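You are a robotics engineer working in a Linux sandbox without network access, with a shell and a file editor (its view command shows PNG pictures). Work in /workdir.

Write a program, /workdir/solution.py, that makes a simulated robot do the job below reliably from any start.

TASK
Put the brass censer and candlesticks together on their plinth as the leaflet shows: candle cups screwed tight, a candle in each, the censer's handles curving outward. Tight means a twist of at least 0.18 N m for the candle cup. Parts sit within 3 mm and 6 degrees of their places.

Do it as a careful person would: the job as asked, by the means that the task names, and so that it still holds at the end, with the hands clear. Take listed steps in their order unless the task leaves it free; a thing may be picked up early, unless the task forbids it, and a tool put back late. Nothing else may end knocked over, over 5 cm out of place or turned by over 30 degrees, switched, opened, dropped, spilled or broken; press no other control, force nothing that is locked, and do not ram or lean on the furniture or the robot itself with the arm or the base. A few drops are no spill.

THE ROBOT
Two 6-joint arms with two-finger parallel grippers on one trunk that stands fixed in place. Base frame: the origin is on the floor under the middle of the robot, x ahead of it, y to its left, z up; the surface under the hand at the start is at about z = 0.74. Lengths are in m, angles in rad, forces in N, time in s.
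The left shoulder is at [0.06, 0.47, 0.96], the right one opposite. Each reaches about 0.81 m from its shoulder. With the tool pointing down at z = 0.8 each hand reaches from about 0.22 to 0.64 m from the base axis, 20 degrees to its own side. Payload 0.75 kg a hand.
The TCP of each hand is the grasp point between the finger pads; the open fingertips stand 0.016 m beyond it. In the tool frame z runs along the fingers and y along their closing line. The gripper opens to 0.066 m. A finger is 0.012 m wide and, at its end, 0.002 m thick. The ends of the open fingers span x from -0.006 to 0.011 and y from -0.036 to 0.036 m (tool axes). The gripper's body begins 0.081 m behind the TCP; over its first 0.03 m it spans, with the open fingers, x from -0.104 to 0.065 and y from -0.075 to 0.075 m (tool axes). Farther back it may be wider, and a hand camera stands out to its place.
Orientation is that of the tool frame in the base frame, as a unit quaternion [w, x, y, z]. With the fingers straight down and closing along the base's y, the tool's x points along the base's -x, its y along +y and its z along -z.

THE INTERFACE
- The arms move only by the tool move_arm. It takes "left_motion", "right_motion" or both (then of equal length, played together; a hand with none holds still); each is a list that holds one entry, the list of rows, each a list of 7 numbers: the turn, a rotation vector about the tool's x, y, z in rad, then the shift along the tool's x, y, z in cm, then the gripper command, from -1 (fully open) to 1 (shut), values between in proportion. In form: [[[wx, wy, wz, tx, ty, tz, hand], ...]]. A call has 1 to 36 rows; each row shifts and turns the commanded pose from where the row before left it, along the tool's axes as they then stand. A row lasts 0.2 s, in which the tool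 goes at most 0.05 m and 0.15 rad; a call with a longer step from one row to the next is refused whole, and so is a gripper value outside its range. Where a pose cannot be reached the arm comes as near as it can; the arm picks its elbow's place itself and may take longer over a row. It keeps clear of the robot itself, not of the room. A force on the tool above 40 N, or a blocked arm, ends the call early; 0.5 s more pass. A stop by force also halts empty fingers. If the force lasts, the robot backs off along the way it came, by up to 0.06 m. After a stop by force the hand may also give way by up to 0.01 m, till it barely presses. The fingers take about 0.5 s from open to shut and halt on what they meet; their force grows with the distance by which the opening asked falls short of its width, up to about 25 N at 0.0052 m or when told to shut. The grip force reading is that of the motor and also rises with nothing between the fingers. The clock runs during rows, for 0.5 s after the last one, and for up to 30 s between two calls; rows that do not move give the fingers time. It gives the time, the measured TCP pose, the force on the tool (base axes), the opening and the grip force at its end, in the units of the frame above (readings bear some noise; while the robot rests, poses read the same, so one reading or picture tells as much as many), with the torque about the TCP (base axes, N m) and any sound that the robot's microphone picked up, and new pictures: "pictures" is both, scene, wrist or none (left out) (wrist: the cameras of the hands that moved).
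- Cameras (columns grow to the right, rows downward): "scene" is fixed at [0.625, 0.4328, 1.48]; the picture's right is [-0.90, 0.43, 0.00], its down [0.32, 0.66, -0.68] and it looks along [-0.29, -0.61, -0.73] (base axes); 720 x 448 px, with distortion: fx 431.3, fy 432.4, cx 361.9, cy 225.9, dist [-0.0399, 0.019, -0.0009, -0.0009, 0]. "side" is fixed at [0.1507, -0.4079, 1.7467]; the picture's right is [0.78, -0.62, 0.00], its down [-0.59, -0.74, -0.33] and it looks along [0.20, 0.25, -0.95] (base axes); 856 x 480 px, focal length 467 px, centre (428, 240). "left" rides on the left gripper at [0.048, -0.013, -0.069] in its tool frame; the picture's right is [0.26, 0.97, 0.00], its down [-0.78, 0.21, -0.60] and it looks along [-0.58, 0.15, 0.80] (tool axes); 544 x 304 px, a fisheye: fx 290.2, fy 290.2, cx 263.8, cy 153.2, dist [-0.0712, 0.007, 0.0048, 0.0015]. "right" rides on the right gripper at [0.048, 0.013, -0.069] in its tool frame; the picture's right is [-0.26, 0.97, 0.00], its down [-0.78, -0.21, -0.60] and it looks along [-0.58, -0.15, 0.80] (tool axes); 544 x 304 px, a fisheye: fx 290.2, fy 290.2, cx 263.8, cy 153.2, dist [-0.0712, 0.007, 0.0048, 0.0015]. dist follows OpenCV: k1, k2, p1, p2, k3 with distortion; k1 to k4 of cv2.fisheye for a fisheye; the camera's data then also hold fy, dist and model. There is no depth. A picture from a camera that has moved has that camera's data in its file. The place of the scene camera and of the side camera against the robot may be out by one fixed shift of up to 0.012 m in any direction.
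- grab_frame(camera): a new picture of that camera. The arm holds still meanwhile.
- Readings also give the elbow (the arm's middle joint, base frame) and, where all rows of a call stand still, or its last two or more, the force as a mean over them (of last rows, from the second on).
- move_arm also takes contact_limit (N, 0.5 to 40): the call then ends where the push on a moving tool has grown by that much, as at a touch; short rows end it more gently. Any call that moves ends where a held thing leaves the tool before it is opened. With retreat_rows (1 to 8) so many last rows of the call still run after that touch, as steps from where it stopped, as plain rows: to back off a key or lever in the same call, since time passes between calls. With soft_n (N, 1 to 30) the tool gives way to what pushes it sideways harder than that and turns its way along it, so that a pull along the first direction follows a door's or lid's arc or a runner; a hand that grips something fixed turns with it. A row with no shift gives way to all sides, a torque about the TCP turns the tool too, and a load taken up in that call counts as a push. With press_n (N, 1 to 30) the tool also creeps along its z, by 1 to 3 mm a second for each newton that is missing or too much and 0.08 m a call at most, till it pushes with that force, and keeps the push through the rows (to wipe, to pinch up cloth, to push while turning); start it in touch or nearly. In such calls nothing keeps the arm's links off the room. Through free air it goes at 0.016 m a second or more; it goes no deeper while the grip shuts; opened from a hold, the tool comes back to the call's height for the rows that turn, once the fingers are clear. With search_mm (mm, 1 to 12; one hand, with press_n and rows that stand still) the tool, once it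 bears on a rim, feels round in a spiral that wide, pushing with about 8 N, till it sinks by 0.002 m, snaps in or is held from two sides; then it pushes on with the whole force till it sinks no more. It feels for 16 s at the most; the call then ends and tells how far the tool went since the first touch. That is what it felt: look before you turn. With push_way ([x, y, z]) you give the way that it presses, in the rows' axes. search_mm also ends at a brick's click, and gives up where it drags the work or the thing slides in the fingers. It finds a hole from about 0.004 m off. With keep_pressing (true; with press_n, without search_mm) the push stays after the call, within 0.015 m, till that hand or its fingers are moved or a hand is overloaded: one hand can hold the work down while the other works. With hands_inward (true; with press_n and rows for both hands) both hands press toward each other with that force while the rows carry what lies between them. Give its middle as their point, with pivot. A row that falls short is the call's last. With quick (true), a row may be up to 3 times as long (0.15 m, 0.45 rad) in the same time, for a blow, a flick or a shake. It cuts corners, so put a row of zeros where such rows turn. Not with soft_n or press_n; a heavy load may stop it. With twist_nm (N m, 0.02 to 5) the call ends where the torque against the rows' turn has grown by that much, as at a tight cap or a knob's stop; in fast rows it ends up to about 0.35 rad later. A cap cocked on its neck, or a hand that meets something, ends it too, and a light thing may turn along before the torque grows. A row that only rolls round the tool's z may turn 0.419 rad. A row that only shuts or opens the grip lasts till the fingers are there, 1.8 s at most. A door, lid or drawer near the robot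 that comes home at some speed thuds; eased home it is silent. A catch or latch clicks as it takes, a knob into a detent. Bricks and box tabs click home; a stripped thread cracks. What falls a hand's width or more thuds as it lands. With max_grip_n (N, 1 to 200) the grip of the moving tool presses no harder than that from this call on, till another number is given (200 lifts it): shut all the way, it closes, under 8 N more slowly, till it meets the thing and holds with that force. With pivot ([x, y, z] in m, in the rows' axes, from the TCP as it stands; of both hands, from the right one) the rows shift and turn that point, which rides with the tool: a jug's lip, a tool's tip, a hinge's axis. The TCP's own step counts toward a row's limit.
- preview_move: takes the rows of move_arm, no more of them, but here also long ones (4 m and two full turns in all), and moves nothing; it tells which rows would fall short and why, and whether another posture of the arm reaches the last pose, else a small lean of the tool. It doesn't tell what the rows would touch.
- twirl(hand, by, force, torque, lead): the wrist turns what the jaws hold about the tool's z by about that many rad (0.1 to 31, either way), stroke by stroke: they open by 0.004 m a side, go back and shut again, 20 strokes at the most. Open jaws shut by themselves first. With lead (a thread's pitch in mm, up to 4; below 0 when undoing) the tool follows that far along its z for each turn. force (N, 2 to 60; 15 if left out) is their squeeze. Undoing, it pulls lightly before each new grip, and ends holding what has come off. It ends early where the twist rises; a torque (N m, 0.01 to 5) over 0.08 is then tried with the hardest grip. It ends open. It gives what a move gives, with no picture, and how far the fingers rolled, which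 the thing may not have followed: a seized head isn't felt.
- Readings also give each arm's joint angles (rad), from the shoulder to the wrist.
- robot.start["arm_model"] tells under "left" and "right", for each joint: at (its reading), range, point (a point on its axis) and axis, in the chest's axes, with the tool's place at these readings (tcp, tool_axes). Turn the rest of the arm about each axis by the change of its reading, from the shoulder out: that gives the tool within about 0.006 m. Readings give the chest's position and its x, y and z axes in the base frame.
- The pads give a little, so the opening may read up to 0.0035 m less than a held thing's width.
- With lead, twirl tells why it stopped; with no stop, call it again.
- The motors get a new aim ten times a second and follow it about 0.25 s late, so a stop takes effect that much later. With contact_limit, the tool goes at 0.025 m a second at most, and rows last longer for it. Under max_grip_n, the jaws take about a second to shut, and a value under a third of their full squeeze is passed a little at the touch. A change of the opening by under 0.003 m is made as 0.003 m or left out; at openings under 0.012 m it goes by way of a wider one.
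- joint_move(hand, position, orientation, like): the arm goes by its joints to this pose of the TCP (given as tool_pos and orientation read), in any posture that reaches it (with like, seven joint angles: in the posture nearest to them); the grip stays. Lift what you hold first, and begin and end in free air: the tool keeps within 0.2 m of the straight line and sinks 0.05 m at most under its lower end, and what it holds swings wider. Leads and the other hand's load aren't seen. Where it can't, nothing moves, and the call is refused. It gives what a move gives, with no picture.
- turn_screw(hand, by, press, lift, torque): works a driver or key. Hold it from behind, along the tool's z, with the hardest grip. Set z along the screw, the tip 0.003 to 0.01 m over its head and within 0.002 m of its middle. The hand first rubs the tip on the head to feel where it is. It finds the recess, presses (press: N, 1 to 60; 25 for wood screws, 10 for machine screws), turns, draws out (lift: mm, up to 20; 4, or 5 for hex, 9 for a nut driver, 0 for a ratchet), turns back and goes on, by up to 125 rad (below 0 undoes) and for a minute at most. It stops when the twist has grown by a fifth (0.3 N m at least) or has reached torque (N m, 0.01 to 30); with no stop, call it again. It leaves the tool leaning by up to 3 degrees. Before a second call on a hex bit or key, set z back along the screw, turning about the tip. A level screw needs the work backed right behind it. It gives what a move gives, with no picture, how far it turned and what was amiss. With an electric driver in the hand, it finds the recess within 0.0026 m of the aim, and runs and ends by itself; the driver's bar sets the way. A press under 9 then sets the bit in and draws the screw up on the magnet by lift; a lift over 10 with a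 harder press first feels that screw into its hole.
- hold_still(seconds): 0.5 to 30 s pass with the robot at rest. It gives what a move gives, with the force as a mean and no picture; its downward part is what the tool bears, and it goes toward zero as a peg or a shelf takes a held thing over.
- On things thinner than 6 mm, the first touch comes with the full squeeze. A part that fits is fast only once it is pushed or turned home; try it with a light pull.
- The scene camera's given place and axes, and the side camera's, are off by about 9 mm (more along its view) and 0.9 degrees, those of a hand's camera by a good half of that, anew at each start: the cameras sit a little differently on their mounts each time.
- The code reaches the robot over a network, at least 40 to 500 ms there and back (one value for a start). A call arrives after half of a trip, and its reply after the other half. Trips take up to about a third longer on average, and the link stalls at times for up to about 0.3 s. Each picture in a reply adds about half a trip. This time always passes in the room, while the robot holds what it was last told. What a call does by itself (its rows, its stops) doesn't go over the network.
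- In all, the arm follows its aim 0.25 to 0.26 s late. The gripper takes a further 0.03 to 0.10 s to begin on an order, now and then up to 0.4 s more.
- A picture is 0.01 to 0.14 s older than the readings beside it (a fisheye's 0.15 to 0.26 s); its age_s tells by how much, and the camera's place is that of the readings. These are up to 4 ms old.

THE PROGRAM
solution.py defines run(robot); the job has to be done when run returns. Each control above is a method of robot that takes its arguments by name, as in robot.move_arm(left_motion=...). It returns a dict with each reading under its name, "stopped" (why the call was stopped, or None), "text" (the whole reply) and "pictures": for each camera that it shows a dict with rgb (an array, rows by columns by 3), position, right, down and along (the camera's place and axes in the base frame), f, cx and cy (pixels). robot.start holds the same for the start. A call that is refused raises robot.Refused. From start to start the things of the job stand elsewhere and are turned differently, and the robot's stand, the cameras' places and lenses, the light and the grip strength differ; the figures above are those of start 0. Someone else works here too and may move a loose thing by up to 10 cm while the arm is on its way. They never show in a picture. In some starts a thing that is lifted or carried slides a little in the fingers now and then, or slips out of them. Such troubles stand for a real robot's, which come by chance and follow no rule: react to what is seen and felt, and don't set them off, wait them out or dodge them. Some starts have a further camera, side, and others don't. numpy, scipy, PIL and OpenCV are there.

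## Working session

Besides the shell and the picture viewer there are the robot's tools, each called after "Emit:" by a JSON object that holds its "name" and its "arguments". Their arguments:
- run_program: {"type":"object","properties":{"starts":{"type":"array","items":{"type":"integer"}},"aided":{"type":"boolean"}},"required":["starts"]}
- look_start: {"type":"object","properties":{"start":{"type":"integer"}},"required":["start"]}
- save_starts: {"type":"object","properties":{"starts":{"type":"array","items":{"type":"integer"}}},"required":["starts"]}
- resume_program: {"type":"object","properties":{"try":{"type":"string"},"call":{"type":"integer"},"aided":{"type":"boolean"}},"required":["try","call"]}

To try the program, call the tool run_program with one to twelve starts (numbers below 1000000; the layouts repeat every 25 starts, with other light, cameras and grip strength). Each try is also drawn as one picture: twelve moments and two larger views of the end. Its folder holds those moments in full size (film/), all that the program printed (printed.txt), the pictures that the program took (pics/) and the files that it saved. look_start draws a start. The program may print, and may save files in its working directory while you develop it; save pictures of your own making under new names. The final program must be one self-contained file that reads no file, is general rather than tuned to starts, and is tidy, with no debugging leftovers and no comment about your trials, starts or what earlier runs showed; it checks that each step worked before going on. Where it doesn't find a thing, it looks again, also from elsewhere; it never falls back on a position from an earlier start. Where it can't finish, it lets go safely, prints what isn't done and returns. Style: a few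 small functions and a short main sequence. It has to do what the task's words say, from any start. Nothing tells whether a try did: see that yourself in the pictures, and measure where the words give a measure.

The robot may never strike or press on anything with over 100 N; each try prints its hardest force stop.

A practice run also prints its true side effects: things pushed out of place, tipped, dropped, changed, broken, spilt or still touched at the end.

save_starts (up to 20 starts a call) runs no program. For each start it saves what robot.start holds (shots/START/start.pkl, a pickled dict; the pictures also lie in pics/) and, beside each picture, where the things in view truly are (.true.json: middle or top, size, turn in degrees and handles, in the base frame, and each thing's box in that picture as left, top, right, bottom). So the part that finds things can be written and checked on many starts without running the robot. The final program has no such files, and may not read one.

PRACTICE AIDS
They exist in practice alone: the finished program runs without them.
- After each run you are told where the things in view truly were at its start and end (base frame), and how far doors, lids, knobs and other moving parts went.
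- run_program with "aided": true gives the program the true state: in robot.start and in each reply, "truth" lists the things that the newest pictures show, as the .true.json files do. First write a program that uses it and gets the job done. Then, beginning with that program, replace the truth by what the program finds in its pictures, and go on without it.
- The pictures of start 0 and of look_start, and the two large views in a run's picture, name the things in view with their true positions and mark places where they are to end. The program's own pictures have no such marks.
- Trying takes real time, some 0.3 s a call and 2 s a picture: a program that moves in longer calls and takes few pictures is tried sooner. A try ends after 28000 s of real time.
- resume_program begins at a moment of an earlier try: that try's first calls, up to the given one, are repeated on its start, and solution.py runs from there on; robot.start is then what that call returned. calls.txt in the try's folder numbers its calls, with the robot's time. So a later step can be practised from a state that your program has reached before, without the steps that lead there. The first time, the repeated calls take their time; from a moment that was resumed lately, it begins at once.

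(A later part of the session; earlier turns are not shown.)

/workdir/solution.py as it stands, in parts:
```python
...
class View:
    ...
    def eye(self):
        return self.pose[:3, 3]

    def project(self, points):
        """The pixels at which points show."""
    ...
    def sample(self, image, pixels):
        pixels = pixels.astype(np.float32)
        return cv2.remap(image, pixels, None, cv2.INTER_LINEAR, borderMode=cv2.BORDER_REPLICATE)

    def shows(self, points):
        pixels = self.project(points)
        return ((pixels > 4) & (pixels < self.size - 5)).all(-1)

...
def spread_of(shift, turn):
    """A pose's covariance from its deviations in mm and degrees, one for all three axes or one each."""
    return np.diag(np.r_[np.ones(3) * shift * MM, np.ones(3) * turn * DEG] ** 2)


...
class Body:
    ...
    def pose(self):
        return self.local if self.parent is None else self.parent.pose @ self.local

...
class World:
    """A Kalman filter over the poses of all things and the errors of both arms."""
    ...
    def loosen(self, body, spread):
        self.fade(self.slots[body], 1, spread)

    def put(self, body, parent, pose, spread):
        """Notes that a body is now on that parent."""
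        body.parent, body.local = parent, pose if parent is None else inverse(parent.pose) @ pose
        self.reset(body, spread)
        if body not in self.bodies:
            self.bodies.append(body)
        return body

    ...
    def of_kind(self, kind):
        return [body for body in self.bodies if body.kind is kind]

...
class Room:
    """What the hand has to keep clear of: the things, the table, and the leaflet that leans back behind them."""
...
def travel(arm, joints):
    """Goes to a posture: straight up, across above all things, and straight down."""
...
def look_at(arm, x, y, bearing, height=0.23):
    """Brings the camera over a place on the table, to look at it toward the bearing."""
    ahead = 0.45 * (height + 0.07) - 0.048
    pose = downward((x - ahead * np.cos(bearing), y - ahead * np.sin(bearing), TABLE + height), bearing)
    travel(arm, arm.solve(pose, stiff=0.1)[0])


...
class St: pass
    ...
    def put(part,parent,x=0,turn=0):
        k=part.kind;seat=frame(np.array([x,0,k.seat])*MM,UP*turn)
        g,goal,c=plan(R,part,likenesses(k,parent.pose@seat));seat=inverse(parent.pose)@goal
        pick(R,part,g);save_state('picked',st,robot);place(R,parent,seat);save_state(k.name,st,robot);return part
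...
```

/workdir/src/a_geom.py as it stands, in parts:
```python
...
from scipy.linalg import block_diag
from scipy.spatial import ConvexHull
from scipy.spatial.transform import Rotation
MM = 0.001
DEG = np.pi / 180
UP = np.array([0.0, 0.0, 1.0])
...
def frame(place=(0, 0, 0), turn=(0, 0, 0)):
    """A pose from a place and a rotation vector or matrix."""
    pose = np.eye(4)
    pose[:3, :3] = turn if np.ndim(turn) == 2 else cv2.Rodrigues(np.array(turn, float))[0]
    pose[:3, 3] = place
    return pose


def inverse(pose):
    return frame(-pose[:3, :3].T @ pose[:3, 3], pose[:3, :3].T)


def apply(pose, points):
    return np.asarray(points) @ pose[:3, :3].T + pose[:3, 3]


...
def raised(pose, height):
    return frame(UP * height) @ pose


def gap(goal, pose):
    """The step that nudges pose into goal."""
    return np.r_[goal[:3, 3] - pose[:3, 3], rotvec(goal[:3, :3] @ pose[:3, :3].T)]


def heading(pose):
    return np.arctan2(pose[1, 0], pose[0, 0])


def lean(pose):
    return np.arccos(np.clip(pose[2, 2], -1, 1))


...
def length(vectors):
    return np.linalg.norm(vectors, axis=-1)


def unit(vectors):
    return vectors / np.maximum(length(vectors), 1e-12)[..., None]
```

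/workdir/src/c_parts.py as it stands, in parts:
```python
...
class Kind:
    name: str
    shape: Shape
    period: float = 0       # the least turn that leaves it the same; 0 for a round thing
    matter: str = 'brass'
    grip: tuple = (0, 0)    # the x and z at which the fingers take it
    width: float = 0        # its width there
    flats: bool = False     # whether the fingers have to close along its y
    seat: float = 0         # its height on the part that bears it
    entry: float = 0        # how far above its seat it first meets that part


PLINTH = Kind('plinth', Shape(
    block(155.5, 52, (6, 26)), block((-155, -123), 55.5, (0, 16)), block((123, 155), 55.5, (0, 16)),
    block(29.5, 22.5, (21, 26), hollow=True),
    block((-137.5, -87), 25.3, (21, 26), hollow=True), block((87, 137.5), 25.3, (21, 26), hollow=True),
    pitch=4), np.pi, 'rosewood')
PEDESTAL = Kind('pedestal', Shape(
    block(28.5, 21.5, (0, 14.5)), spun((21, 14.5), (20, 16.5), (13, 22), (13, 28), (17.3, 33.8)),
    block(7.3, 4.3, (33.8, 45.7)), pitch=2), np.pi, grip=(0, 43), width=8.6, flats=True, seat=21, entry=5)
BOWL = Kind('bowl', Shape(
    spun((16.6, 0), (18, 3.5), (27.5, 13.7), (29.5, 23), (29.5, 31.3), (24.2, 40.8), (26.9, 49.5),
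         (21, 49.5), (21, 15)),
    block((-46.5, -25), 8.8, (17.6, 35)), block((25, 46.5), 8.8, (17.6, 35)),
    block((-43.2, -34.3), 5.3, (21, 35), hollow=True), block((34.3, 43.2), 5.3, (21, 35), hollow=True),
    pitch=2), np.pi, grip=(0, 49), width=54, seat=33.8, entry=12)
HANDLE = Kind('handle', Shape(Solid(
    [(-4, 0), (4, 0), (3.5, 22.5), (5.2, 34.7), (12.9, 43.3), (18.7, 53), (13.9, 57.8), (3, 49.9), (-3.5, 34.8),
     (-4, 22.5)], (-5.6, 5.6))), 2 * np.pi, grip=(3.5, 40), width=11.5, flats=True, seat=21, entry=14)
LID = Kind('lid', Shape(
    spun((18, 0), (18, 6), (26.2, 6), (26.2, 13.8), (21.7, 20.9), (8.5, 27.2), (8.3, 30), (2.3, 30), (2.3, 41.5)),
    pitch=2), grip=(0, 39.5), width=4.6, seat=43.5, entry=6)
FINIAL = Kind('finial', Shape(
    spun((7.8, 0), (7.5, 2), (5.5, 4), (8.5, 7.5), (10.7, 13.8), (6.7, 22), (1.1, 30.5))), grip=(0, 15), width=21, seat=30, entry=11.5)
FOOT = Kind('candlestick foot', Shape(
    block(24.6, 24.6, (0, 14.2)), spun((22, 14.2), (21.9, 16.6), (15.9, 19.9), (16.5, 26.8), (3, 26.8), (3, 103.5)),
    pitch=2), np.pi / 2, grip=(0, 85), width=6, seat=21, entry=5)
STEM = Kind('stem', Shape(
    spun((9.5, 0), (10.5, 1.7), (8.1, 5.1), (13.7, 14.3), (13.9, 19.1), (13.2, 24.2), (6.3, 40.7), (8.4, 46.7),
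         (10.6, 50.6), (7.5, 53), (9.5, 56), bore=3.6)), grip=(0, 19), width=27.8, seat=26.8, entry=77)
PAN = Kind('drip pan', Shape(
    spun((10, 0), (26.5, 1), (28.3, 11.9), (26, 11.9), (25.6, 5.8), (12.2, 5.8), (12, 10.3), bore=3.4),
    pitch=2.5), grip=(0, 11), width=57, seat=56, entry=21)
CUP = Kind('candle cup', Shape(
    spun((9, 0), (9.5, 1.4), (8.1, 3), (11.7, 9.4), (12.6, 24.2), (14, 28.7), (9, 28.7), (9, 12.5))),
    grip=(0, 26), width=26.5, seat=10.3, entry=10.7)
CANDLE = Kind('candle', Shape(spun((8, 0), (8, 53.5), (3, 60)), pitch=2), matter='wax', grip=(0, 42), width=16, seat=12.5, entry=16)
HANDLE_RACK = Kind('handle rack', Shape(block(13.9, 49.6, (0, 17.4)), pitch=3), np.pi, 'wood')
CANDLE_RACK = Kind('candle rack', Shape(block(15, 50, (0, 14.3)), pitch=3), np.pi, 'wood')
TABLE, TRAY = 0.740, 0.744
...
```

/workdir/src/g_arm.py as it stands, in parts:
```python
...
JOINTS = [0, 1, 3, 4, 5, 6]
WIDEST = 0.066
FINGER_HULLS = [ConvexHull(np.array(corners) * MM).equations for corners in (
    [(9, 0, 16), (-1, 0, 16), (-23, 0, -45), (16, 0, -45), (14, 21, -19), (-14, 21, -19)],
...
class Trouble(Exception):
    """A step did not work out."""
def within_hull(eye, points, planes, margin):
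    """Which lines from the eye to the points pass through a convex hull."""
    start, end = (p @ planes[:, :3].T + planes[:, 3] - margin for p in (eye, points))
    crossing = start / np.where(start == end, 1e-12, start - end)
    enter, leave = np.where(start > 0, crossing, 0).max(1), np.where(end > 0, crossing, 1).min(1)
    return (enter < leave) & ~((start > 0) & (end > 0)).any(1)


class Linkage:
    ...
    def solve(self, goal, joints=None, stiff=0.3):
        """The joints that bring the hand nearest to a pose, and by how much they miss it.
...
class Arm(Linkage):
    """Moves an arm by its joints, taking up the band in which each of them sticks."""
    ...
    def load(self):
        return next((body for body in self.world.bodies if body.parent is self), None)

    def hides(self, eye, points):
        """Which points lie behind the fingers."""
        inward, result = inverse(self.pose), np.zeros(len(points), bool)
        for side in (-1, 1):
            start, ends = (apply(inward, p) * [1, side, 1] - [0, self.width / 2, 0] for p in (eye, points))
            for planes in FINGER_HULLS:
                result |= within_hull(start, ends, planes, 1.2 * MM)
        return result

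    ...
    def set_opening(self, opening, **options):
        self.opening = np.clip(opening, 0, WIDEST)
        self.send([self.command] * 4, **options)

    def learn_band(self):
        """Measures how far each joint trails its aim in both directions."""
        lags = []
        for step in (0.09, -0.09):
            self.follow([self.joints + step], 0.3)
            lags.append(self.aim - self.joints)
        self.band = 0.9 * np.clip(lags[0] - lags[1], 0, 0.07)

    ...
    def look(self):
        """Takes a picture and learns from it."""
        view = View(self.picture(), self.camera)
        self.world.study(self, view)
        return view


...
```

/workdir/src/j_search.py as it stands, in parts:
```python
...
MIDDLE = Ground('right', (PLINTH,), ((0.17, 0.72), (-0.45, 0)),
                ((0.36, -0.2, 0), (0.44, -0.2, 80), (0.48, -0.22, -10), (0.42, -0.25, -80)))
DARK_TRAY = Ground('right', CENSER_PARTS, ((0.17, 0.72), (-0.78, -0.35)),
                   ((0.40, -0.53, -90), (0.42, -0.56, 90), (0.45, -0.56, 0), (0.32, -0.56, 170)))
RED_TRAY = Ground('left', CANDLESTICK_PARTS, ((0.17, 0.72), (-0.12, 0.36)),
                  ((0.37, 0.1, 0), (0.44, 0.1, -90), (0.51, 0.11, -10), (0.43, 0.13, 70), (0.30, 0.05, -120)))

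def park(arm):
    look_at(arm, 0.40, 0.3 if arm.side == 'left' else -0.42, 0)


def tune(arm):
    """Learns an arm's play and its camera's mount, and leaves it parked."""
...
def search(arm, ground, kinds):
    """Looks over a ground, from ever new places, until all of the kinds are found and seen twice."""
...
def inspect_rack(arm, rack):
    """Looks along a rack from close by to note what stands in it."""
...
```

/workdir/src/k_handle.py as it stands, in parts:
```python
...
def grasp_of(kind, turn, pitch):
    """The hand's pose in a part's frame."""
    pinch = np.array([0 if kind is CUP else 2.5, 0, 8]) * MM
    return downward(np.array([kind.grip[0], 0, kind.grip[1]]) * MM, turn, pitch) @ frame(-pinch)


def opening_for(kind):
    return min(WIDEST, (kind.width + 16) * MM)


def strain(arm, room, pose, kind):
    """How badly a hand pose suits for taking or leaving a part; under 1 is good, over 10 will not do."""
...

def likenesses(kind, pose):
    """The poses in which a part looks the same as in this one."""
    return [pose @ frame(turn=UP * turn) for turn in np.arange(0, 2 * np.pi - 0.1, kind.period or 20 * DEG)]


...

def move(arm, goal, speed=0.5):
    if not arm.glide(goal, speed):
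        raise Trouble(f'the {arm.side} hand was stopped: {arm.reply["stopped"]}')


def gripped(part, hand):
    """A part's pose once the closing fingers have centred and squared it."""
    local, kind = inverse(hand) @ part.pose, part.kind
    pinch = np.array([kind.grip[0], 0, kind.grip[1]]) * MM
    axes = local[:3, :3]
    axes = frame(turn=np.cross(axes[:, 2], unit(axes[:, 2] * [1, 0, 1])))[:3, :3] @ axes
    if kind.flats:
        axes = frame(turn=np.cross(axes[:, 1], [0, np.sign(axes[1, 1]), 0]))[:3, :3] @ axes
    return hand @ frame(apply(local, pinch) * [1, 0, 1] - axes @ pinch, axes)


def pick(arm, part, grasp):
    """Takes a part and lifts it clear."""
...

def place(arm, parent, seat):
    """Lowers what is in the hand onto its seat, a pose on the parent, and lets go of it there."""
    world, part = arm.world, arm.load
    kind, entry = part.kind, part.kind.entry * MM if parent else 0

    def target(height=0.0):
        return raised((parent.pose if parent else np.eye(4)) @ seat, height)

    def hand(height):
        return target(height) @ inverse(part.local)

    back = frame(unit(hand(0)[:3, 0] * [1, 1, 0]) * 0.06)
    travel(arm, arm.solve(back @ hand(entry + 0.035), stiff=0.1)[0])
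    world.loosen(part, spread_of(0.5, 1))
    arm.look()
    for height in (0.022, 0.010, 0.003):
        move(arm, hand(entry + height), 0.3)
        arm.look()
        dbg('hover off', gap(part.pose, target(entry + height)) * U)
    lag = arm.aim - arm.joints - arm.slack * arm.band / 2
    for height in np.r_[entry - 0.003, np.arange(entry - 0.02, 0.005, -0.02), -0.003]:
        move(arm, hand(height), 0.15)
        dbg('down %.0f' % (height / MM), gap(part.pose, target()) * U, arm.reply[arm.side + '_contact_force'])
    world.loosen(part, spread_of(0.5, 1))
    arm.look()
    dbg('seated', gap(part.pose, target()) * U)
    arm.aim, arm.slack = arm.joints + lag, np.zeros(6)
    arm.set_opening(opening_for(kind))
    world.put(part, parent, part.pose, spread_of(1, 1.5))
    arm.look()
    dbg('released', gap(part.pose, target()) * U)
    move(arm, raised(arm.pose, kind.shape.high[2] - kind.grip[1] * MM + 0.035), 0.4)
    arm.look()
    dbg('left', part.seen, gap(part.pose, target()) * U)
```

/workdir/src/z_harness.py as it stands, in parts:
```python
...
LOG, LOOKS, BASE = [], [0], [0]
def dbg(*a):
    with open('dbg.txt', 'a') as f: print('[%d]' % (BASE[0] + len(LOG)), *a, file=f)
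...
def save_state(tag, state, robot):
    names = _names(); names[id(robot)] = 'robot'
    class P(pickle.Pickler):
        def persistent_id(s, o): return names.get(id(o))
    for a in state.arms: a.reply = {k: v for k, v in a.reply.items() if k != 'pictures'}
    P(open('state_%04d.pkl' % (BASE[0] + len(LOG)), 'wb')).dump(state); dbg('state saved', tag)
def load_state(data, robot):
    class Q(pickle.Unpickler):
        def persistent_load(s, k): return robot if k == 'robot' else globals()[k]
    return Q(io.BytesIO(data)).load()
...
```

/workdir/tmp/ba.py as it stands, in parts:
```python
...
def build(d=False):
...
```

View /workdir/tmp/a.png

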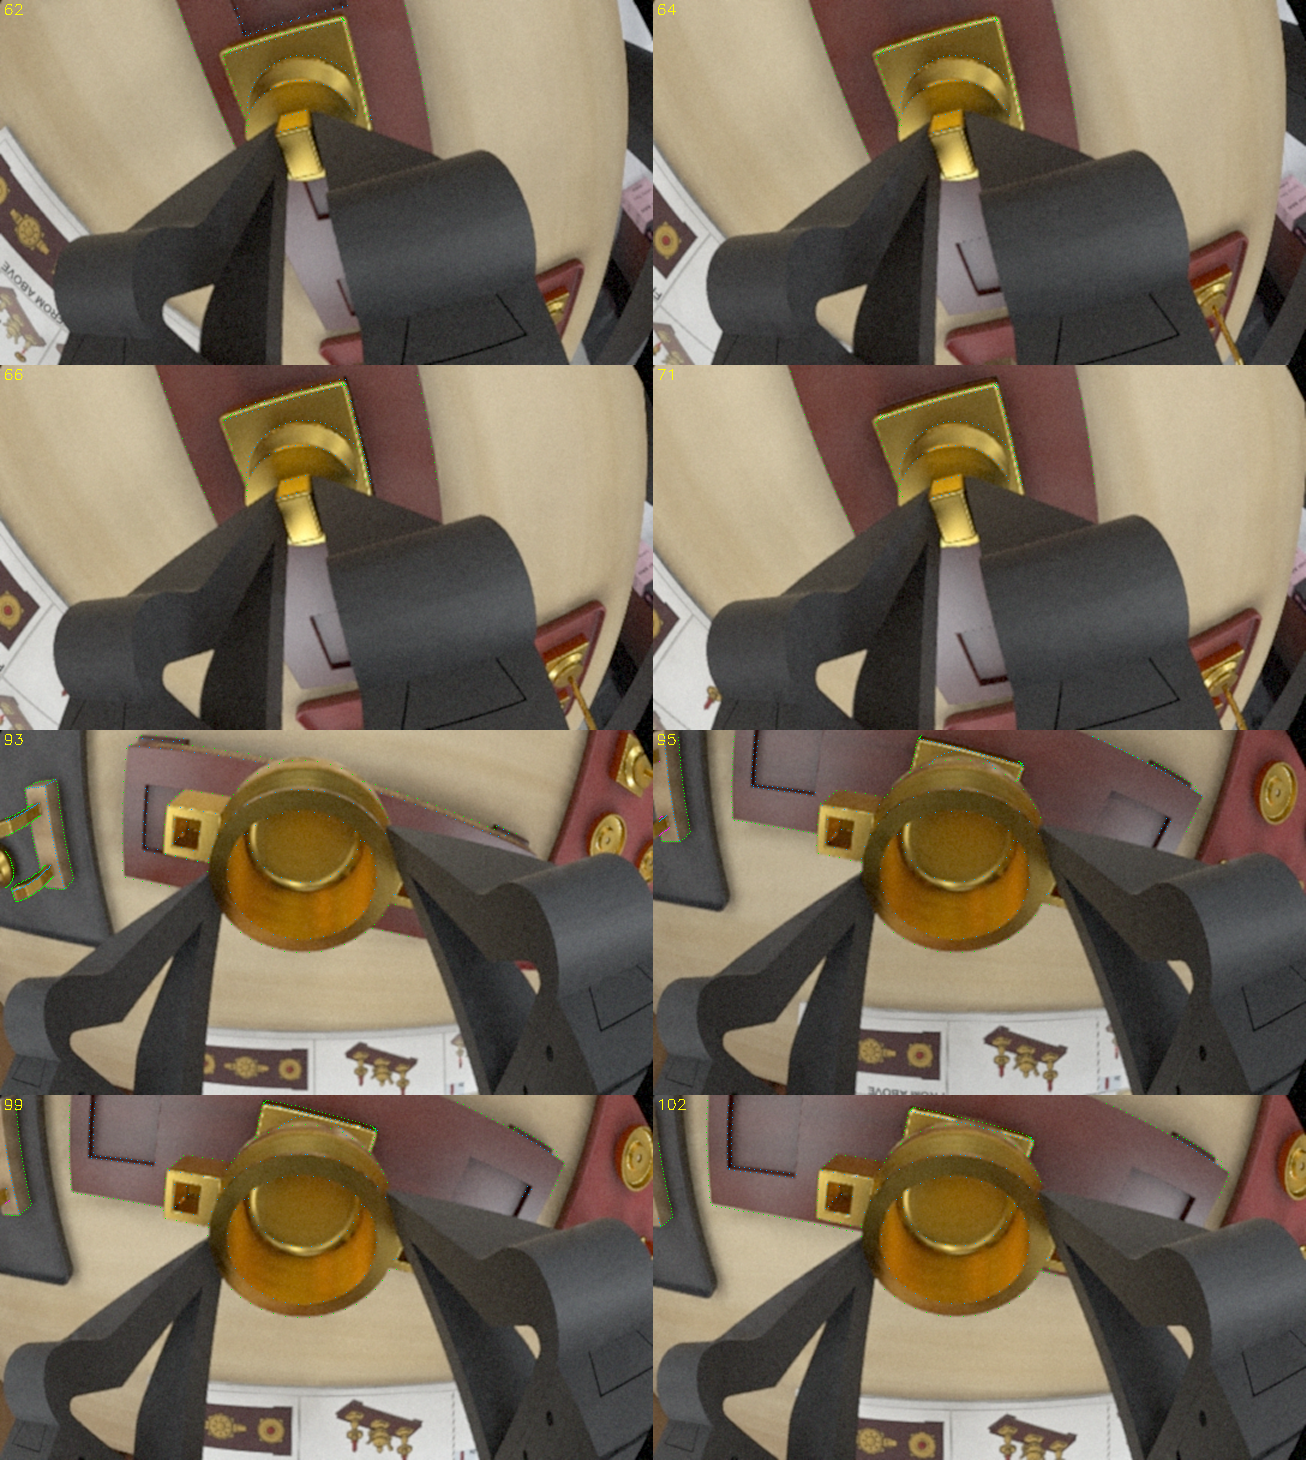

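```bash
cd /workdir; cat > tmp/jl.py <<'E'
import sys,glob,pickle,numpy as np
np.set_printoptions(suppress=True,linewidth=220,precision=0,formatter={'float':lambda x:'%4.0f'%x})
run=glob.glob(f'/workdir/runs/{sys.argv[1]}*')[0];q=None
for f in sorted(glob.glob(run+'/look_*.pkl')):
    d=pickle.load(open(f,'rb'))
    if q is not None: print(d['n'],d['side'][0],'dq',np.clip((d['joints']-q)*1000,-999,999),'lag',(d['aim']-d['joints'])*1000,''.join('-0+'[int(s)+1] for s in d['slack']))
    q=d['joints']
E
python tmp/jl.py 011; python - <<'E'
import pickle
s,L=pickle.load(open('/workdir/runs/011_start0/log.pkl','rb'))
print(L[69][2]['text']); print(L[55][2]['text']);print(L[54][2]['text'])
E
```

```text
26 r dq [-438  192 -256   13   54 -999] lag [  -1   -0  -16    1   -7    1] -+-+-+
30 r dq [-389 -206  272    3  -63  999] lag [  -1  -30    4    1  -12    1] --++-+
34 r dq [-532  213 -260  -19   59 -999] lag [  -1   -2   -1    1   -4   -2] -++---
37 r dq [ 167 -295  353    5  -70  999] lag [   4  -23    1   -4   -6    6] +-+--+
41 r dq [ -19  150 -168   30   21  999] lag [   5    1   -5   -0   -3    5] ++++-+
45 r dq [ 410   16  262  -33 -281 -999] lag [  -3   -0    1    4   -9   -1] -+++-+
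48 r dq [ -12 -108  312    8 -211 -999] lag [   0    8   -2    3   -9   -7] ++++--
50 r dq [  -2   83   35   -5 -127    6] lag [   4    9   -4   -5   -4    8] +++--+
52 r dq [   0   77   12    0  -87    0] lag [   5    8   -3   -7   -6   17] +++--+
54 r dq [  -5   23    2    4  -27    7] lag [   2   11   -1    1  -11   10] -+++-+
58 r dq [   2  -84  -19   12  114   -7] lag [  -1  -24  -15    4    2   -3] ---+++
62 r dq [ 476  391 -759  -79  379  652] lag [  -3   -8  -12   -2   -5    4] -+---+
64 r dq [  84  159 -231   20  118   53] lag [   3   -2  -27    0   12    4] ++-+++
66 r dq [  -2   30  -12   -2  -24    0] lag [  -2   -7  -19   -3   -2    4] -+---+
68 r dq [  -5   31  -26   16   19  -12] lag [  -4  -12  -12    5   -3   -2] -+-++-
71 r dq [   2    0   19    0  -35   -6] lag [  -7   -3   -1   -2  -12    2] -++---
73 r dq [   0    0   -2    0    5    0] lag [  -1  -23   -3    3  -13   -2] 000000
75 r dq [   0  -52  -26    5   86    0] lag [  -1  -41  -14    2   -4   -6] 0--++-
79 r dq [-855 -456  705   17 -313   61] lag [   3    1   -1   -3   -3    3] +++--+
81 r dq [ -11   59   34    0  -92   -8] lag [  -6   -1    0    7   -7   -7] -+++--
83 r dq [  -9   51   21    9  -77  -16] lag [  -3    0   -2   10   -4   -7] -+++--
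85 r dq [   7   12    1    7  -19    2] lag [   1    5   -2    7   -5   -6] ++++-+
89 r dq [  -8  -56  -19   -4  101   -9] lag [  -0  -34  -17    7    1    2] ---++-
93 r dq [ 888   88 -426    0  311  999] lag [  -4   -5  -17   -1   -2   -1] -+--+-
95 r dq [ -23  193 -262  -13   64  -25] lag [  -2  -12  -11   -5   -1    0] -+--+-
97 r dq [   4   11   18   -2  -33    6] lag [   2   -9   -6   -8   -2    7] +++--+
99 r dq [  -4   16   -9   -9    2   17] lag [  -2  -11  -12   -6   -9    4] -+---+
102 r dq [  -1   22   18    7  -37   -5] lag [  -3   -0   -6   -1  -11    1] -+++--
104 r dq [   0    0   -4    2    7    0] lag [   1  -22   -1   -6  -10    3] 000000
106 r dq [   3  -47  -31   -5   86    3] lag [  -2  -34  -21    2    2   -2] 0--++-
clock: 164.4
left_tool_pos: [0.3119, 0.3009, 0.9733]
left_orientation: [0.008, 0.004, 1.0, -0.004]
left_contact_force: [0.1, -0.2, -0.6]
left_moment: [0.01, -0.02, -0.03]
left_gripper_width: 0.0659
left_finger_force: 0.1
left_joint angles: [0.592, -0.148, 0.0, 2.033, 0.0, 1.241, 0.583]
left_elbow: [0.072, 0.462, 1.2661]
right_tool_pos: [0.4549, -0.1864, 0.8113]
right_orientation: [-0.023, -0.643, 0.765, -0.009]
right_contact_force: [-2.0, 1.5, 11.4]
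right_moment: [-0.17, 0.23, 0.06]
right_gripper_width: 0.0098
right_finger_force: 25.3
right_joint angles: [0.632, 0.672, 0.0, 1.41, -0.024, 1.105, -0.756]
right_elbow: [0.2483, -0.3319, 1.158]
right joints allow a turn about the tool's z of: [3.665, -2.269]
chest position: [-0.0002, 0.0, 0.96]
chest axes: [[1.0, 0.0, 0.0004], [0.0, 1.0, 0.0], [-0.0004, 0.0, 1.0]]
clock: 138.3
left_tool_pos: [0.3119, 0.3009, 0.9731]
left_orientation: [0.008, 0.004, 1.0, -0.004]
left_contact_force: [-0.1, 1.3, -0.2]
left_mean force: [0.46, -0.3, -0.19]
left_moment: [0.0, 0.0, -0.02]
left_gripper_width: 0.0659
left_finger_force: 0.1
left_joint angles: [0.592, -0.148, 0.0, 2.033, 0.0, 1.241, 0.583]
left_elbow: [0.072, 0.462, 1.2661]
right_tool_pos: [0.3272, -0.4491, 0.7941]
right_orientation: [0.017, -0.682, 0.731, -0.007]
right_contact_force: [-1.9, -2.6, 17.8]
right_mean force: [-2.08, -1.56, 17.98]
right_moment: [0.01, 0.58, 0.03]
right_gripper_width: 0.0098
right_finger_force: 25.4
right_joint angles: [0.072, 0.145, 0.0, 2.438, 0.019, 0.524, -1.449]
right_elbow: [0.162, -0.463, 1.248]
right joints allow a turn about the tool's z of: [4.538, -1.571]
chest position: [0.0, 0.0002, 0.96]
chest axes: [[1.0, 0.0, 0.0001], [0.0, 1.0, -0.0002], [-0.0001, 0.0002, 1.0]]
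clock: 136.6
left_tool_pos: [0.3119, 0.3009, 0.9731]
left_orientation: [0.008, 0.004, 1.0, -0.004]
left_contact_force: [1.0, -0.8, -0.5]
left_moment: [0.01, 0.01, 0.03]
left_gripper_width: 0.0659
left_finger_force: 0.0
left_joint angles: [0.592, -0.148, 0.0, 2.033, 0.0, 1.241, 0.583]
left_elbow: [0.072, 0.462, 1.2661]
right_tool_pos: [0.3252, -0.4493, 0.794]
right_orientation: [0.014, -0.682, 0.731, -0.005]
right_contact_force: [-1.9, -0.8, 23.8]
right_moment: [-0.09, 0.81, 0.07]
right_gripper_width: 0.0254
right_finger_force: 2.4
right_joint angles: [0.072, 0.145, 0.0, 2.44, 0.019, 0.531, -1.449]
right_elbow: [0.162, -0.463, 1.248]
right joints allow a turn about the tool's z of: [4.538, -1.571]
chest position: [-0.0002, 0.0003, 0.96]
chest axes: [[1.0, 0.0, 0.0004], [0.0, 1.0, -0.0003], [-0.0004, 0.0003, 1.0]]
```

```bash
cd /workdir; tail -40 runs/006_start2/solution.py; ls runs/006_start2; head -c 1500 runs/006_start2/printed.txt
```

```text
            lim=np.array(s.m['range'])[J]
            if q2 is None or q2[4]<0.3 or q2[2]<0.25 or (q2<lim[:,0]).any() or (q2>lim[:,1]).any(): print('unreachable',G[:3,3]);return
            cost.append(cost[-1]+max(abs(q2-q)[:3].max()/0.09,np.linalg.norm(d[:3])/20/0.03,np.linalg.norm(d[3:])/20/0.095,1e-9));q=q2
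        n=int(np.ceil(cost[-1]));t=np.arange(1,n+1)/n
        u=np.interp((3*t**2-2*t**3)*cost[-1],cost,us)
        return s.play([add(s.cmd,d*x) for x in u]+[G]*rest,**kw)
def run(robot):
    try: main(robot)
    finally: pickle.dump((robot.start,LOG),open('log.pkl','wb'))
def main(robot):
    R=Arm(robot,'right');L=Arm(robot,'left')
    print(robot.preview_move(right_motion=[[[0,0,0,0,0,1,-1]]])['text'])
    for A,p in ((L,[0.36,0.3,0.95]),(R,[0.40,-0.3,0.95])):
        A.go(frame(ori(0),p))
        A.r=robot.joint_move(hand=A.h,position=p,orientation=[0,0,1,0]);print(A.r['clock'],diff(A.T,A.cmd)*1000)
    print(A.r['text'][:200])
    L.go(frame(ori(90),[0.42,0.33,0.84]));R.go(frame(ori(0),[0.54,-0.33,0.83]))
    for A in (L,R):
        for g in (-1,-.5,0,.3,.6,1,-1):
            A.g=g;r=A.play([A.cmd]*5,pictures='wrist',tag=('finger',g));print(g,r[A.h+'_gripper_width'],r[A.h+'_finger_force'])
    rng=np.random.default_rng(0)
    for p in ([0.45,-0.19,0.88],[0.47,-0.08,0.9],[0.36,-0.3,0.85]):
        R.go(frame(ori(20),p),rest=4)
        for j in (0,1,2,3,4):
            q=R.ik(R.cmd,R.q);st=[2,4,3,3,3][j]/1000;n=[5,12,8,6,6][j];out=[]
            if p[0]==0.47 and j in (0,3): continue
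            for sg in [1]*n+[-1]*(n+3):
                q0=q.copy();q[j]+=sg*st
                R.play([R.fk((q+q0)/2)[0],R.fk(q)[0]],tag=('hyst',j,sg));out.append(R.ik(R.T,R.q)[j]-q[j])
            print(j,(np.array(out)*1000).round(0).astype(int))
        G=R.cmd.copy()
        for rep in range(2):
            R.go(add(G,np.array([0,0,.02,0,0,0])));R.go(G);o=[]
            for k in range(8):
                R.play([add(R.cmd,np.array([0,0,-.001*i,0,0,0])) for i in (1,2,3)],tag='desc');o.append(diff(R.T,R.cmd)[:3]*1000)
            print(np.array(o).T.round(1))
        for rep in range(4):
            R.go(add(G,np.r_[rng.normal(0,.01,3),0,0,0]));R.go(G);e0=diff(R.T,G)*1000
            q=R.ik(G,R.q);amp=np.array([5,26,14,8,10,8])/1000
            R.play([R.fk(q+amp*(1-k/17)*(1,1,-1,-1)[k%4])[0] for k in range(17)]+[G],tag='dither');print('dither',e0,diff(R.T,G)*1000)
calls.txt
film
film.png
log.pkl
pics
printed.txt
solution.py
every row is in reach
4.4 [ 0.3  0.4 -4.7  6.  14.   0. ]
6.9 [ 0.2 -0.4  0.4 -2.   2.  -2. ]
clock: 6.9
left_tool_pos: [0.3597, 0.3006, 0.9448]
left_orientation: [-0.007, 0.0, 1.0, 0.004]
left_contact_force: [6.8, -2.2, 2.4]
left_moment: [0.02, 0.22, 0.05]
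left_gripper_width: 0.0659
left_fing
-1 0.0659 0.1
-0.5 0.05 0.1
0 0.0331 0.0
0.3 0.023 0.0
0.6 0.013 0.1
1 0.0 25.5
-1 0.0659 0.2
-1 0.0659 0.1
-0.5 0.05 0.1
0 0.0331 0.1
0.3 0.023 0.0
0.6 0.013 0.1
1 0.0 26.2
-1 0.0659 0.0
0 [-5 -4 -5 -3 -3 -1  1  4  5  4  3  3  4]
1 [32 29 24 22 17 13  9  7  3  5  2  3  9 13 18 22 25 29 33 37 39 43 48 44 47 45 49]
2 [ 1 -1 -2 -4  1 -2 -4 -4 -1  2  4  8  9 10 10 10 11 10 10]
3 [-5 -7 -2 -6 -4 -6 -3  0  2  5  5  8  1  3  6]
4 [ 0 -2 -2 -5 -4 -7 -2  0  4  6  4  8 12 10 11]
[[-1.2 -1.2 -0.5 -0.4 -0.1 -0.1  0.   0.7]
 [-1.6 -1.5 -1.  -1.  -0.9 -0.9 -0.9 -0.7]
 [-8.9 -7.6 -5.  -3.4 -1.9 -2.3 -2.3 -2.3]]
[[ -0.4  -0.5  -0.1   0.4   1.    1.3   1.    0.8]
 [ -1.5  -1.6  -1.1  -0.9  -0.5  -0.2  -0.3  -0.7]
 [-10.   -8.3  -6.6  -4.1  -2.   -1.3  -1.6  -1.9]]
dither [ -1.    -3.35 -17.27 -27.33  32.47  -0.8 ] [ -1.    -1.85 -13.47 -19.35  21.68  -0.74]
dither [ -1.7   -3.85 -14.57 -22.01  25.28  -0.76] [ -3.5   -3.25 -16.07 -23.07  31.18   1.23]
dither [ -2.2   -2.65 -22.97 -28.73  40.34   1.19] [ -1.4   -2.25 -14.77 -21.96  25.3   -4.7 ]
dither [ -4.2   -1.75  -5.97 -11.66  12.88  -4.61] [ -1.5   -2.25 -14.37 -17.75  23.99   1.27]
1 [17 15 14 11 16 12 15 10 11 19 15 21 26 31 37 41 43 47 50 54 58 
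```

```bash
cd /workdir; python - <<'E'
p='src/c_parts.py'; s=open(p).read()
s=s.replace("""    flats: bool = False     # whether the fingers have to close along its y
    seat: float = 0         # its height on the part that bears it
    entry: float = 0        # how far above its seat it first meets that part
""","""    flats: tuple = ()       # the bearings (degrees) at which the hand can take it; none for a round grip
    bearer: object = None   # the kind on which it goes
    seat: tuple = (0, 0)    # its x and z there
    entry: float = 0        # how far above its seat it first meets its bearer
""")
s=s.replace("np.pi, grip=(0, 43), width=8.6, flats=True, seat=21, entry=5)","np.pi,\n    grip=(0, 43), width=15, flats=(90, 270), bearer=PLINTH, seat=(0, 21), entry=5)")
s=s.replace("width=54, seat=33.8,","width=54, bearer=PEDESTAL, seat=(0, 33.8),")
s=s.replace("grip=(3.5, 40), width=11.5, flats=True, seat=21,","\n    grip=(3.5, 40), width=11.5, flats=(0, 180), bearer=BOWL, seat=(38.7, 21),")
s=s.replace("seat=43.5,","bearer=BOWL, seat=(0, 43.5),")
s=s.replace("grip=(0, 15), width=21, seat=30,","\n    grip=(0, 15), width=21, bearer=LID, seat=(0, 30),")
s=s.replace("width=6, seat=21,","width=6, bearer=PLINTH, seat=(112.4, 21),")
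s=s.replace("grip=(0, 19), width=27.8, seat=26.8,","\n    grip=(0, 19), width=27.8, bearer=FOOT, seat=(0, 26.8),")
s=s.replace("seat=56,","bearer=FOOT, seat=(0, 82.8),")
s=s.replace("seat=10.3, entry=10.7","bearer=FOOT, seat=(0, 93.1), entry=10.4")
s=s.replace("matter='wax', grip=(0, 42), width=16, seat=12.5,","matter='wax',\n              grip=(0, 42), width=16, bearer=CUP, seat=(0, 12.5),")
s=s.replace(", \n",",\n")
s=s.replace("PAIRS =","ORDER = (PEDESTAL, BOWL, HANDLE, LID, FINIAL, FOOT, STEM, PAN, CUP, CANDLE)\nPAIRS =")
open(p,'w').write(s)

p='src/j_search.py'; s=open(p).read()
s=s.replace("((0.37, 0.1, 0), (0.44, 0.1, -90), (0.51, 0.11, -10), (0.43, 0.13, 70), (0.30, 0.05, -120)))","((0.40, -0.06, -70), (0.37, 0.1, 0), (0.44, 0.1, -90), (0.51, 0.11, -10), (0.43, 0.13, 70)))")
s+='''def bare_places(arm):
    """Places between the arms round which the pictures show only flat table or tray, and known things."""
    world, cell = arm.world, 0.004
    grid = np.stack(np.meshgrid(np.arange(0.15, 0.56, cell), np.arange(-0.2, 0.2, cell), [TABLE + 0.002]), -1)[:, :, 0]
    points, shown, rough = grid.reshape(-1, 3), False, False
    for x, y, bearing in ((0.33, 0.0, -90), (0.36, -0.02, -20), (0.30, 0.0, -150)):
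        look_at(arm, x, y, bearing * DEG)
        view = arm.look()
        slope = length(np.concatenate([cv2.blur(s, (3, 3)) for s in view.slopes], -1)) / (view.colour.sum(-1) + 60)
        odd = np.uint8((slope > 0.022) | (cv2.blur(view.matter['wood'] + view.matter['cloth'], (7, 7)) < 0.5))
        for body in world.bodies:
            cv2.fillConvexPoly(odd, hull := cv2.convexHull(np.int32(view.project(body.dots))), 0)
            cv2.polylines(odd, [hull], True, 0, 13)
        clear = view.shows(points) & ~arm.hides(view.eye, points, 4 * MM) & (length(points - view.eye) < 0.45)
        odd = view.sample(cv2.dilate(odd, np.ones((3, 3))), view.project(grid)).ravel() > 0
        shown, rough = shown | clear, rough | clear & odd
    room = cv2.distanceTransform(np.pad(np.uint8(shown & ~rough).reshape(grid.shape[:2]), 1), cv2.DIST_L2, 5)
    np.savez('bare.npz', shown=shown.reshape(grid.shape[:2]), rough=rough.reshape(grid.shape[:2]), room=room)  # dbg
    return grid[(room[1:-1, 1:-1] * cell > 0.042) & (grid[..., 0] > Room(world).dots[:, 0].min() - 0.01)]


'''
open(p,'w').write(s)

p='src/g_arm.py'; s=open(p).read()
s=s.replace("def hides(self, eye, points):\n        \"\"\"Which points lie behind the fingers","def hides(self, eye, points, margin=1.2 * MM):\n        \"\"\"Which points lie behind the fingers").replace("within_hull(start, ends, planes, 1.2 * MM)","within_hull(start, ends, planes, margin)")
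s=s.replace("self.band = 0.9 * np.clip(lags[0] - lags[1], 0, 0.07)","self.band = np.clip(lags[0] - lags[1], 0.8 * PLAY, 2 * PLAY)")
s=s.replace("WIDEST = 0.066\n","PLAY = np.array([0.007, 0.028, 0.012, 0.011, 0.012, 0.010])     # the band in which each joint sticks, roughly\nWIDEST = 0.066\n")
open(p,'w').write(s)

p='src/k_handle.py'; s=open(p).read()
a=s.index('def likenesses'); b=s.index('def move(')
s=s[:a]+'''def turned(pose, period):
    """The pose turned about its z by each multiple of the period, or finely all round."""
    return [pose @ frame(turn=UP * turn) for turn in np.arange(0, 2 * np.pi - 0.1, period or 15 * DEG)]


def plan(arm, part, goals, across=None):
    """The grasp, and the one of the part's goal poses, that serve best, with their strain.

    At the goal the camera should look square to the direction across, where one is given.
    """
    room, kind, rated, best = Room(arm.world, part), part.kind, {}, (None, None, np.inf)

    def rate(pose, across=None):
        key = tuple(np.round(pose[:3].ravel(), 3))
        if key not in rated:
            rated[key] = strain(arm, room, pose, kind)
        return rated[key] + (0 if across is None else (pose[:3, 0] @ across) ** 2)

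    for pitch in np.array([0, 10, 20, 30, 40]) * DEG:
        for turn in kind.flats or range(0, 360, 15):
            for grasp in [grasp_of(kind, turn * DEG, p) for p in ({pitch, -pitch} if kind.flats else [pitch])]:
                if (first := rate(part.pose @ grasp) + 6 * pitch) < best[2]:
                    best = min([best] + [(grasp, goal, first + rate(goal @ grasp, across)) for goal in goals],
                               key=lambda option: option[2])
        if best[2] < 6 * pitch + 1.5:
            break
    dbg('plan', arm.side, kind.name, 'pitch %.0f strain %.1f' % ((np.pi - lean(best[0])) / DEG, best[2]))
    return best


'''+s[b:]
s=s.replace("""        axes = frame(turn=np.cross(axes[:, 1], [0, np.sign(axes[1, 1]), 0]))[:3, :3] @ axes
""","""        normal = axes[:, np.argmax(abs(axes[1]))]
        axes = frame(turn=np.cross(normal, [0, np.sign(normal[1]), 0]))[:3, :3] @ axes
""")
a=s.index('def place(')
s=s[:a]+'''def place(arm, parent, seat):
    """Lowers what is in the hand onto its seat, a pose on the parent, and lets go of it there."""
    world, part = arm.world, arm.load
    kind, entry = part.kind, part.kind.entry * MM if parent else 0.005

    def target(height=0.0):
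        return raised((parent.pose if parent else np.eye(4)) @ seat, height)

    def hand(height):
        return target(height) @ inverse(part.local)

    ahead = frame(unit(hand(0)[:3, 0] * [1, 1, 0]) * -0.02)
    travel(arm, arm.solve(ahead @ hand(entry + 0.035), stiff=0.1)[0])
    world.loosen(part, spread_of(0.5, 1))
    arm.look()
    for height in (0.022, 0.012, 0.005) if parent else (0.01,):
        move(arm, hand(entry + height), 0.3)
        arm.look()
        dbg('hover off', gap(part.pose, target(entry + height)) * U)
    lag = arm.aim - arm.joints - arm.slack * arm.band / 2
    last = entry if kind is CUP and parent else 0
    for height in np.r_[entry + np.array([0.003, 0.001, -0.001]), np.arange(entry - 0.004, last, -0.012), last, last - 0.003]:
        move(arm, hand(height), 0.15)
        dbg('down %.0f' % (height / MM), gap(part.pose, target()) * U, arm.reply[arm.side + '_contact_force'])
    world.loosen(part, spread_of(0.5, 1))
    arm.look()
    dbg('seated', gap(part.pose, target()) * U)
    if kind is CUP and parent:
        return
    if parent and gap(part.pose, target())[2] > 0.003:
        raise Trouble('stuck')
    arm.aim, arm.slack = arm.joints + lag, np.zeros(6)
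    arm.set_opening(opening_for(kind))
    world.put(part, parent, part.pose, spread_of(1, 1.5))
    arm.look()
    dbg('released', gap(part.pose, target()) * U)
    move(arm, raised(arm.pose, kind.shape.high[2] - kind.grip[1] * MM + 0.035), 0.4)
    arm.look()
    off = gap(part.pose, target())
    dbg('left', part.seen, off * U)
    flat = frame(part.place - UP * off[2] * bool(parent), UP * heading(part.pose))
    world.put(part, parent, flat, spread_of(np.array([0.7, 0.7, 0.7]), np.array([0.2, 0.2, 1])))


'''
open(p,'w').write(s)
E
cat > src/m_job.py <<'E'
# ---------------------------------------------------------------- the job

class Job:
    def __init__(self, robot):
        self.world = World()
        self.left, self.right = self.arms = [Arm(robot, self.world, side) for side in ('left', 'right')]
        self.fitted, self.bare = [], None

    def survey(self):
        """Finds the plinth, all parts, and room to pass a part from hand to hand."""
        for arm in self.arms:
            tune(arm)
        for arm, grounds in ((self.right, (MIDDLE, DARK_TRAY)), (self.left, (RED_TRAY,))):
            for ground in grounds:
                search(arm, ground, ground.kinds)
            inspect_rack(arm, self.world.of_kind(grounds[-1].kinds[-1])[0])
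            if arm is self.left:
                self.bare = bare_places(arm)
            park(arm)
        self.fitted = self.world.of_kind(PLINTH)

    def free_seats(self, kind):
        """The bearers, and the poses on them, that still lack a part of this kind."""
        seat = frame(np.array([kind.seat[0], 0, kind.seat[1]]) * MM)
        seats = [(bearer, frame(turn=UP * turn) @ seat) for bearer in self.fitted if bearer.kind is kind.bearer
                 for turn in ((0, np.pi) if kind.seat[0] else (0,))]
        return [(bearer, seat) for bearer, seat in seats
                if all(length(part.place - apply(bearer.pose, seat[:3, 3])) > 0.02
                       for part in self.fitted if part.kind is kind)]

    def pass_over(self, part):
        """The left hand sets a part down where the right hand reaches it."""
        dots = Room(self.world, part).dots
        room = KDTree(dots[:, :2]).query(self.bare[:, :2])[0]
        stretch = np.max([length(self.bare - arm.shoulder) for arm in self.arms], 0)
        spot = frame(self.bare[np.argmin(stretch + 3 * np.maximum(0.06 - room, 0))])
        dbg('spot', spot[:3, 3] * 1000)
        grasp, goal, _ = plan(self.left, part, turned(spot @ frame(turn=UP * heading(part.pose)), 0))
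        if self.right.place[1] > -0.3:
            park(self.right)
        pick(self.left, part, grasp)
        place(self.left, None, goal)
        park(self.left)

    def fit_one(self, kind, bearer, seat):
        """Brings a loose part of the kind to its seat."""
        loose = [part for part in self.world.of_kind(kind) if part not in self.fitted]
        part = min(loose, key=lambda part: length(part.place - self.right.shoulder))
        across = self.fitted[0].pose[:3, 0] if kind.bearer is PLINTH else None
        grasp, goal, cost = plan(self.right, part, turned(bearer.pose @ seat, kind.period), across)
        if kind.bearer is not BOWL and part.place[1] > -0.15 and (cost > 3 or lean(grasp) < np.pi - 0.1):
            self.pass_over(part)
            grasp, goal, cost = plan(self.right, part, turned(bearer.pose @ seat, kind.period), across)
        seat = inverse(bearer.pose) @ goal
        pick(self.right, part, grasp)
        place(self.right, bearer, seat)
        self.fitted.append(part)


def run(robot):
    job = Job(robot)
    job = resumed(job, robot)  # dbg
    if not job.fitted:
        job.survey()
    for kind in ORDER:
        for bearer, seat in job.free_seats(kind):
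            save_state(kind.name, job, robot)  # dbg
            job.fit_one(kind, bearer, seat)
            if kind is CUP: return save_state('cup on', job, robot)  # dbg
    park(job.right)
E
sed -i 's/from scipy.spatial import ConvexHull/from scipy.spatial import ConvexHull, KDTree/' src/a_geom.py
cat >> src/z_harness.py <<'E'
RESUME = None
def resumed(job, robot):
    if RESUME is None: return job
    BASE[0] = RESUME[1]
    return load_state(open('/workdir/runs/%s/state_%04d.pkl' % RESUME, 'rb').read(), robot)
E
cat > build.py <<'E'
"""python build.py [experiment.py | RUN:CALL]...: dev build; python build.py final: tidy build."""
import glob, re, sys
src = ''.join(open(f).read() for f in sorted(glob.glob('/workdir/src/[a-y]_*.py')))
if 'final' in sys.argv:
    src = ''.join(l for l in src.splitlines(True) if not l.lstrip().startswith('dbg(') and not l.rstrip().endswith('# dbg')).rstrip() + '\n'
else:
    src += '\nmain = run\n' + open('/workdir/src/z_harness.py').read()
    for arg in sys.argv[1:]:
        if ':' in arg: src += 'RESUME = (%r, %s)\n' % (glob.glob('/workdir/runs/%s*' % arg.split(':')[0])[0].split('/')[-1], arg.split(':')[1])
        else: src += open(arg).read()
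compile(src, 'solution.py', 'exec')
open('/workdir/solution.py', 'w').write(src); print(len(src.splitlines()), 'lines')
E
python build.py; pip list 2>/dev/null | grep -i -E "flake|lint"
```

```text
1386 lines
```

Emit:
{"name": "run_program", "arguments": {"starts": [0]}}

```text
start 0: the program ran to its end; ended at 474 s after 221 calls; force stops 0; side effects: alt ear2 is still touched; picture: runs/012_start0/film.png
truly, at the start (base frame, m): rosewood plinth middle [0.454, -0.192, 0.753], turned -100.0 degrees; candlestick foot middle [0.321, 0.184, 0.796], turned -92.0 degrees; candlestick stem middle [0.497, 0.201, 0.772], turned -92.0 degrees; drip pan middle [0.404, 0.18, 0.75], turned -92.0 degrees; red candle middle [0.543, 0.15, 0.777], turned -92.0 degrees; candlestick foot middle [0.317, 0.074, 0.796], turned -92.0 degrees; candlestick stem middle [0.491, 0.042, 0.772], turned -92.0 degrees; drip pan middle [0.4, 0.07, 0.75], turned -92.0 degrees; red candle middle [0.541, 0.09, 0.777], turned -92.0 degrees; censer pedestal middle [0.325, -0.451, 0.767], turned -93.0 degrees; censer bowl middle [0.39, -0.549, 0.769], turned -93.0 degrees; censer handle middle [0.415, -0.449, 0.776], turned -93.0 degrees; censer handle middle [0.475, -0.452, 0.776], turned -93.0 degrees; censer lid middle [0.473, -0.543, 0.765], turned -48.0 degrees; lotus bud finial middle [0.319, -0.612, 0.76], turned 78.0 degrees; candle cup middle [0.48, 0.147, 0.758], turned -92.0 degrees
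truly, at the end (base frame, m): rosewood plinth middle [0.454, -0.192, 0.753], turned -100.0 degrees; candlestick foot middle [0.321, 0.184, 0.796], turned -92.0 degrees; candlestick stem middle [0.497, 0.201, 0.772], turned -92.0 degrees; drip pan middle [0.404, 0.18, 0.75], turned -92.0 degrees; red candle middle [0.543, 0.15, 0.777], turned -92.0 degrees; candlestick foot middle [0.317, 0.074, 0.796], turned -92.0 degrees; candlestick stem middle [0.491, 0.042, 0.772], turned -92.0 degrees; drip pan middle [0.4, 0.07, 0.75], turned -92.0 degrees; red candle middle [0.541, 0.09, 0.777], turned -92.0 degrees; censer pedestal middle [0.454, -0.192, 0.786], turned -100.0 degrees; censer bowl middle [0.46, -0.196, 0.823], turned -102.0 degrees; censer handle middle [0.473, -0.156, 0.855], turned 78.0 degrees; censer handle middle [0.456, -0.237, 0.859], turned -104.0 degrees; censer lid middle [0.473, -0.544, 0.765], turned -47.0 degrees; lotus bud finial middle [0.318, -0.613, 0.76], turned 78.0 degrees; candle cup middle [0.48, 0.147, 0.758], turned -92.0 degrees
n.py", line 1379, in run
    try: main(Spy(robot))
         ~~~~^^^^^^^^^^^^
  File "solution.py", line 1333, in run
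    job.fit_one(kind, bearer, seat)
    ~~~~~~~~~~~^^^^^^^^^^^^^^^^^^^^
  File "solution.py", line 1321, in fit_one
    place(self.right, bearer, seat)
    ~~~~~^^^^^^^^^^^^^^^^^^^^^^^^^^
  File "solution.py", line 1252, in place
    raise Trouble('stuck')
<run_path>.Trouble: stuck

real 382 s, cpu 13 s, calls 221
```

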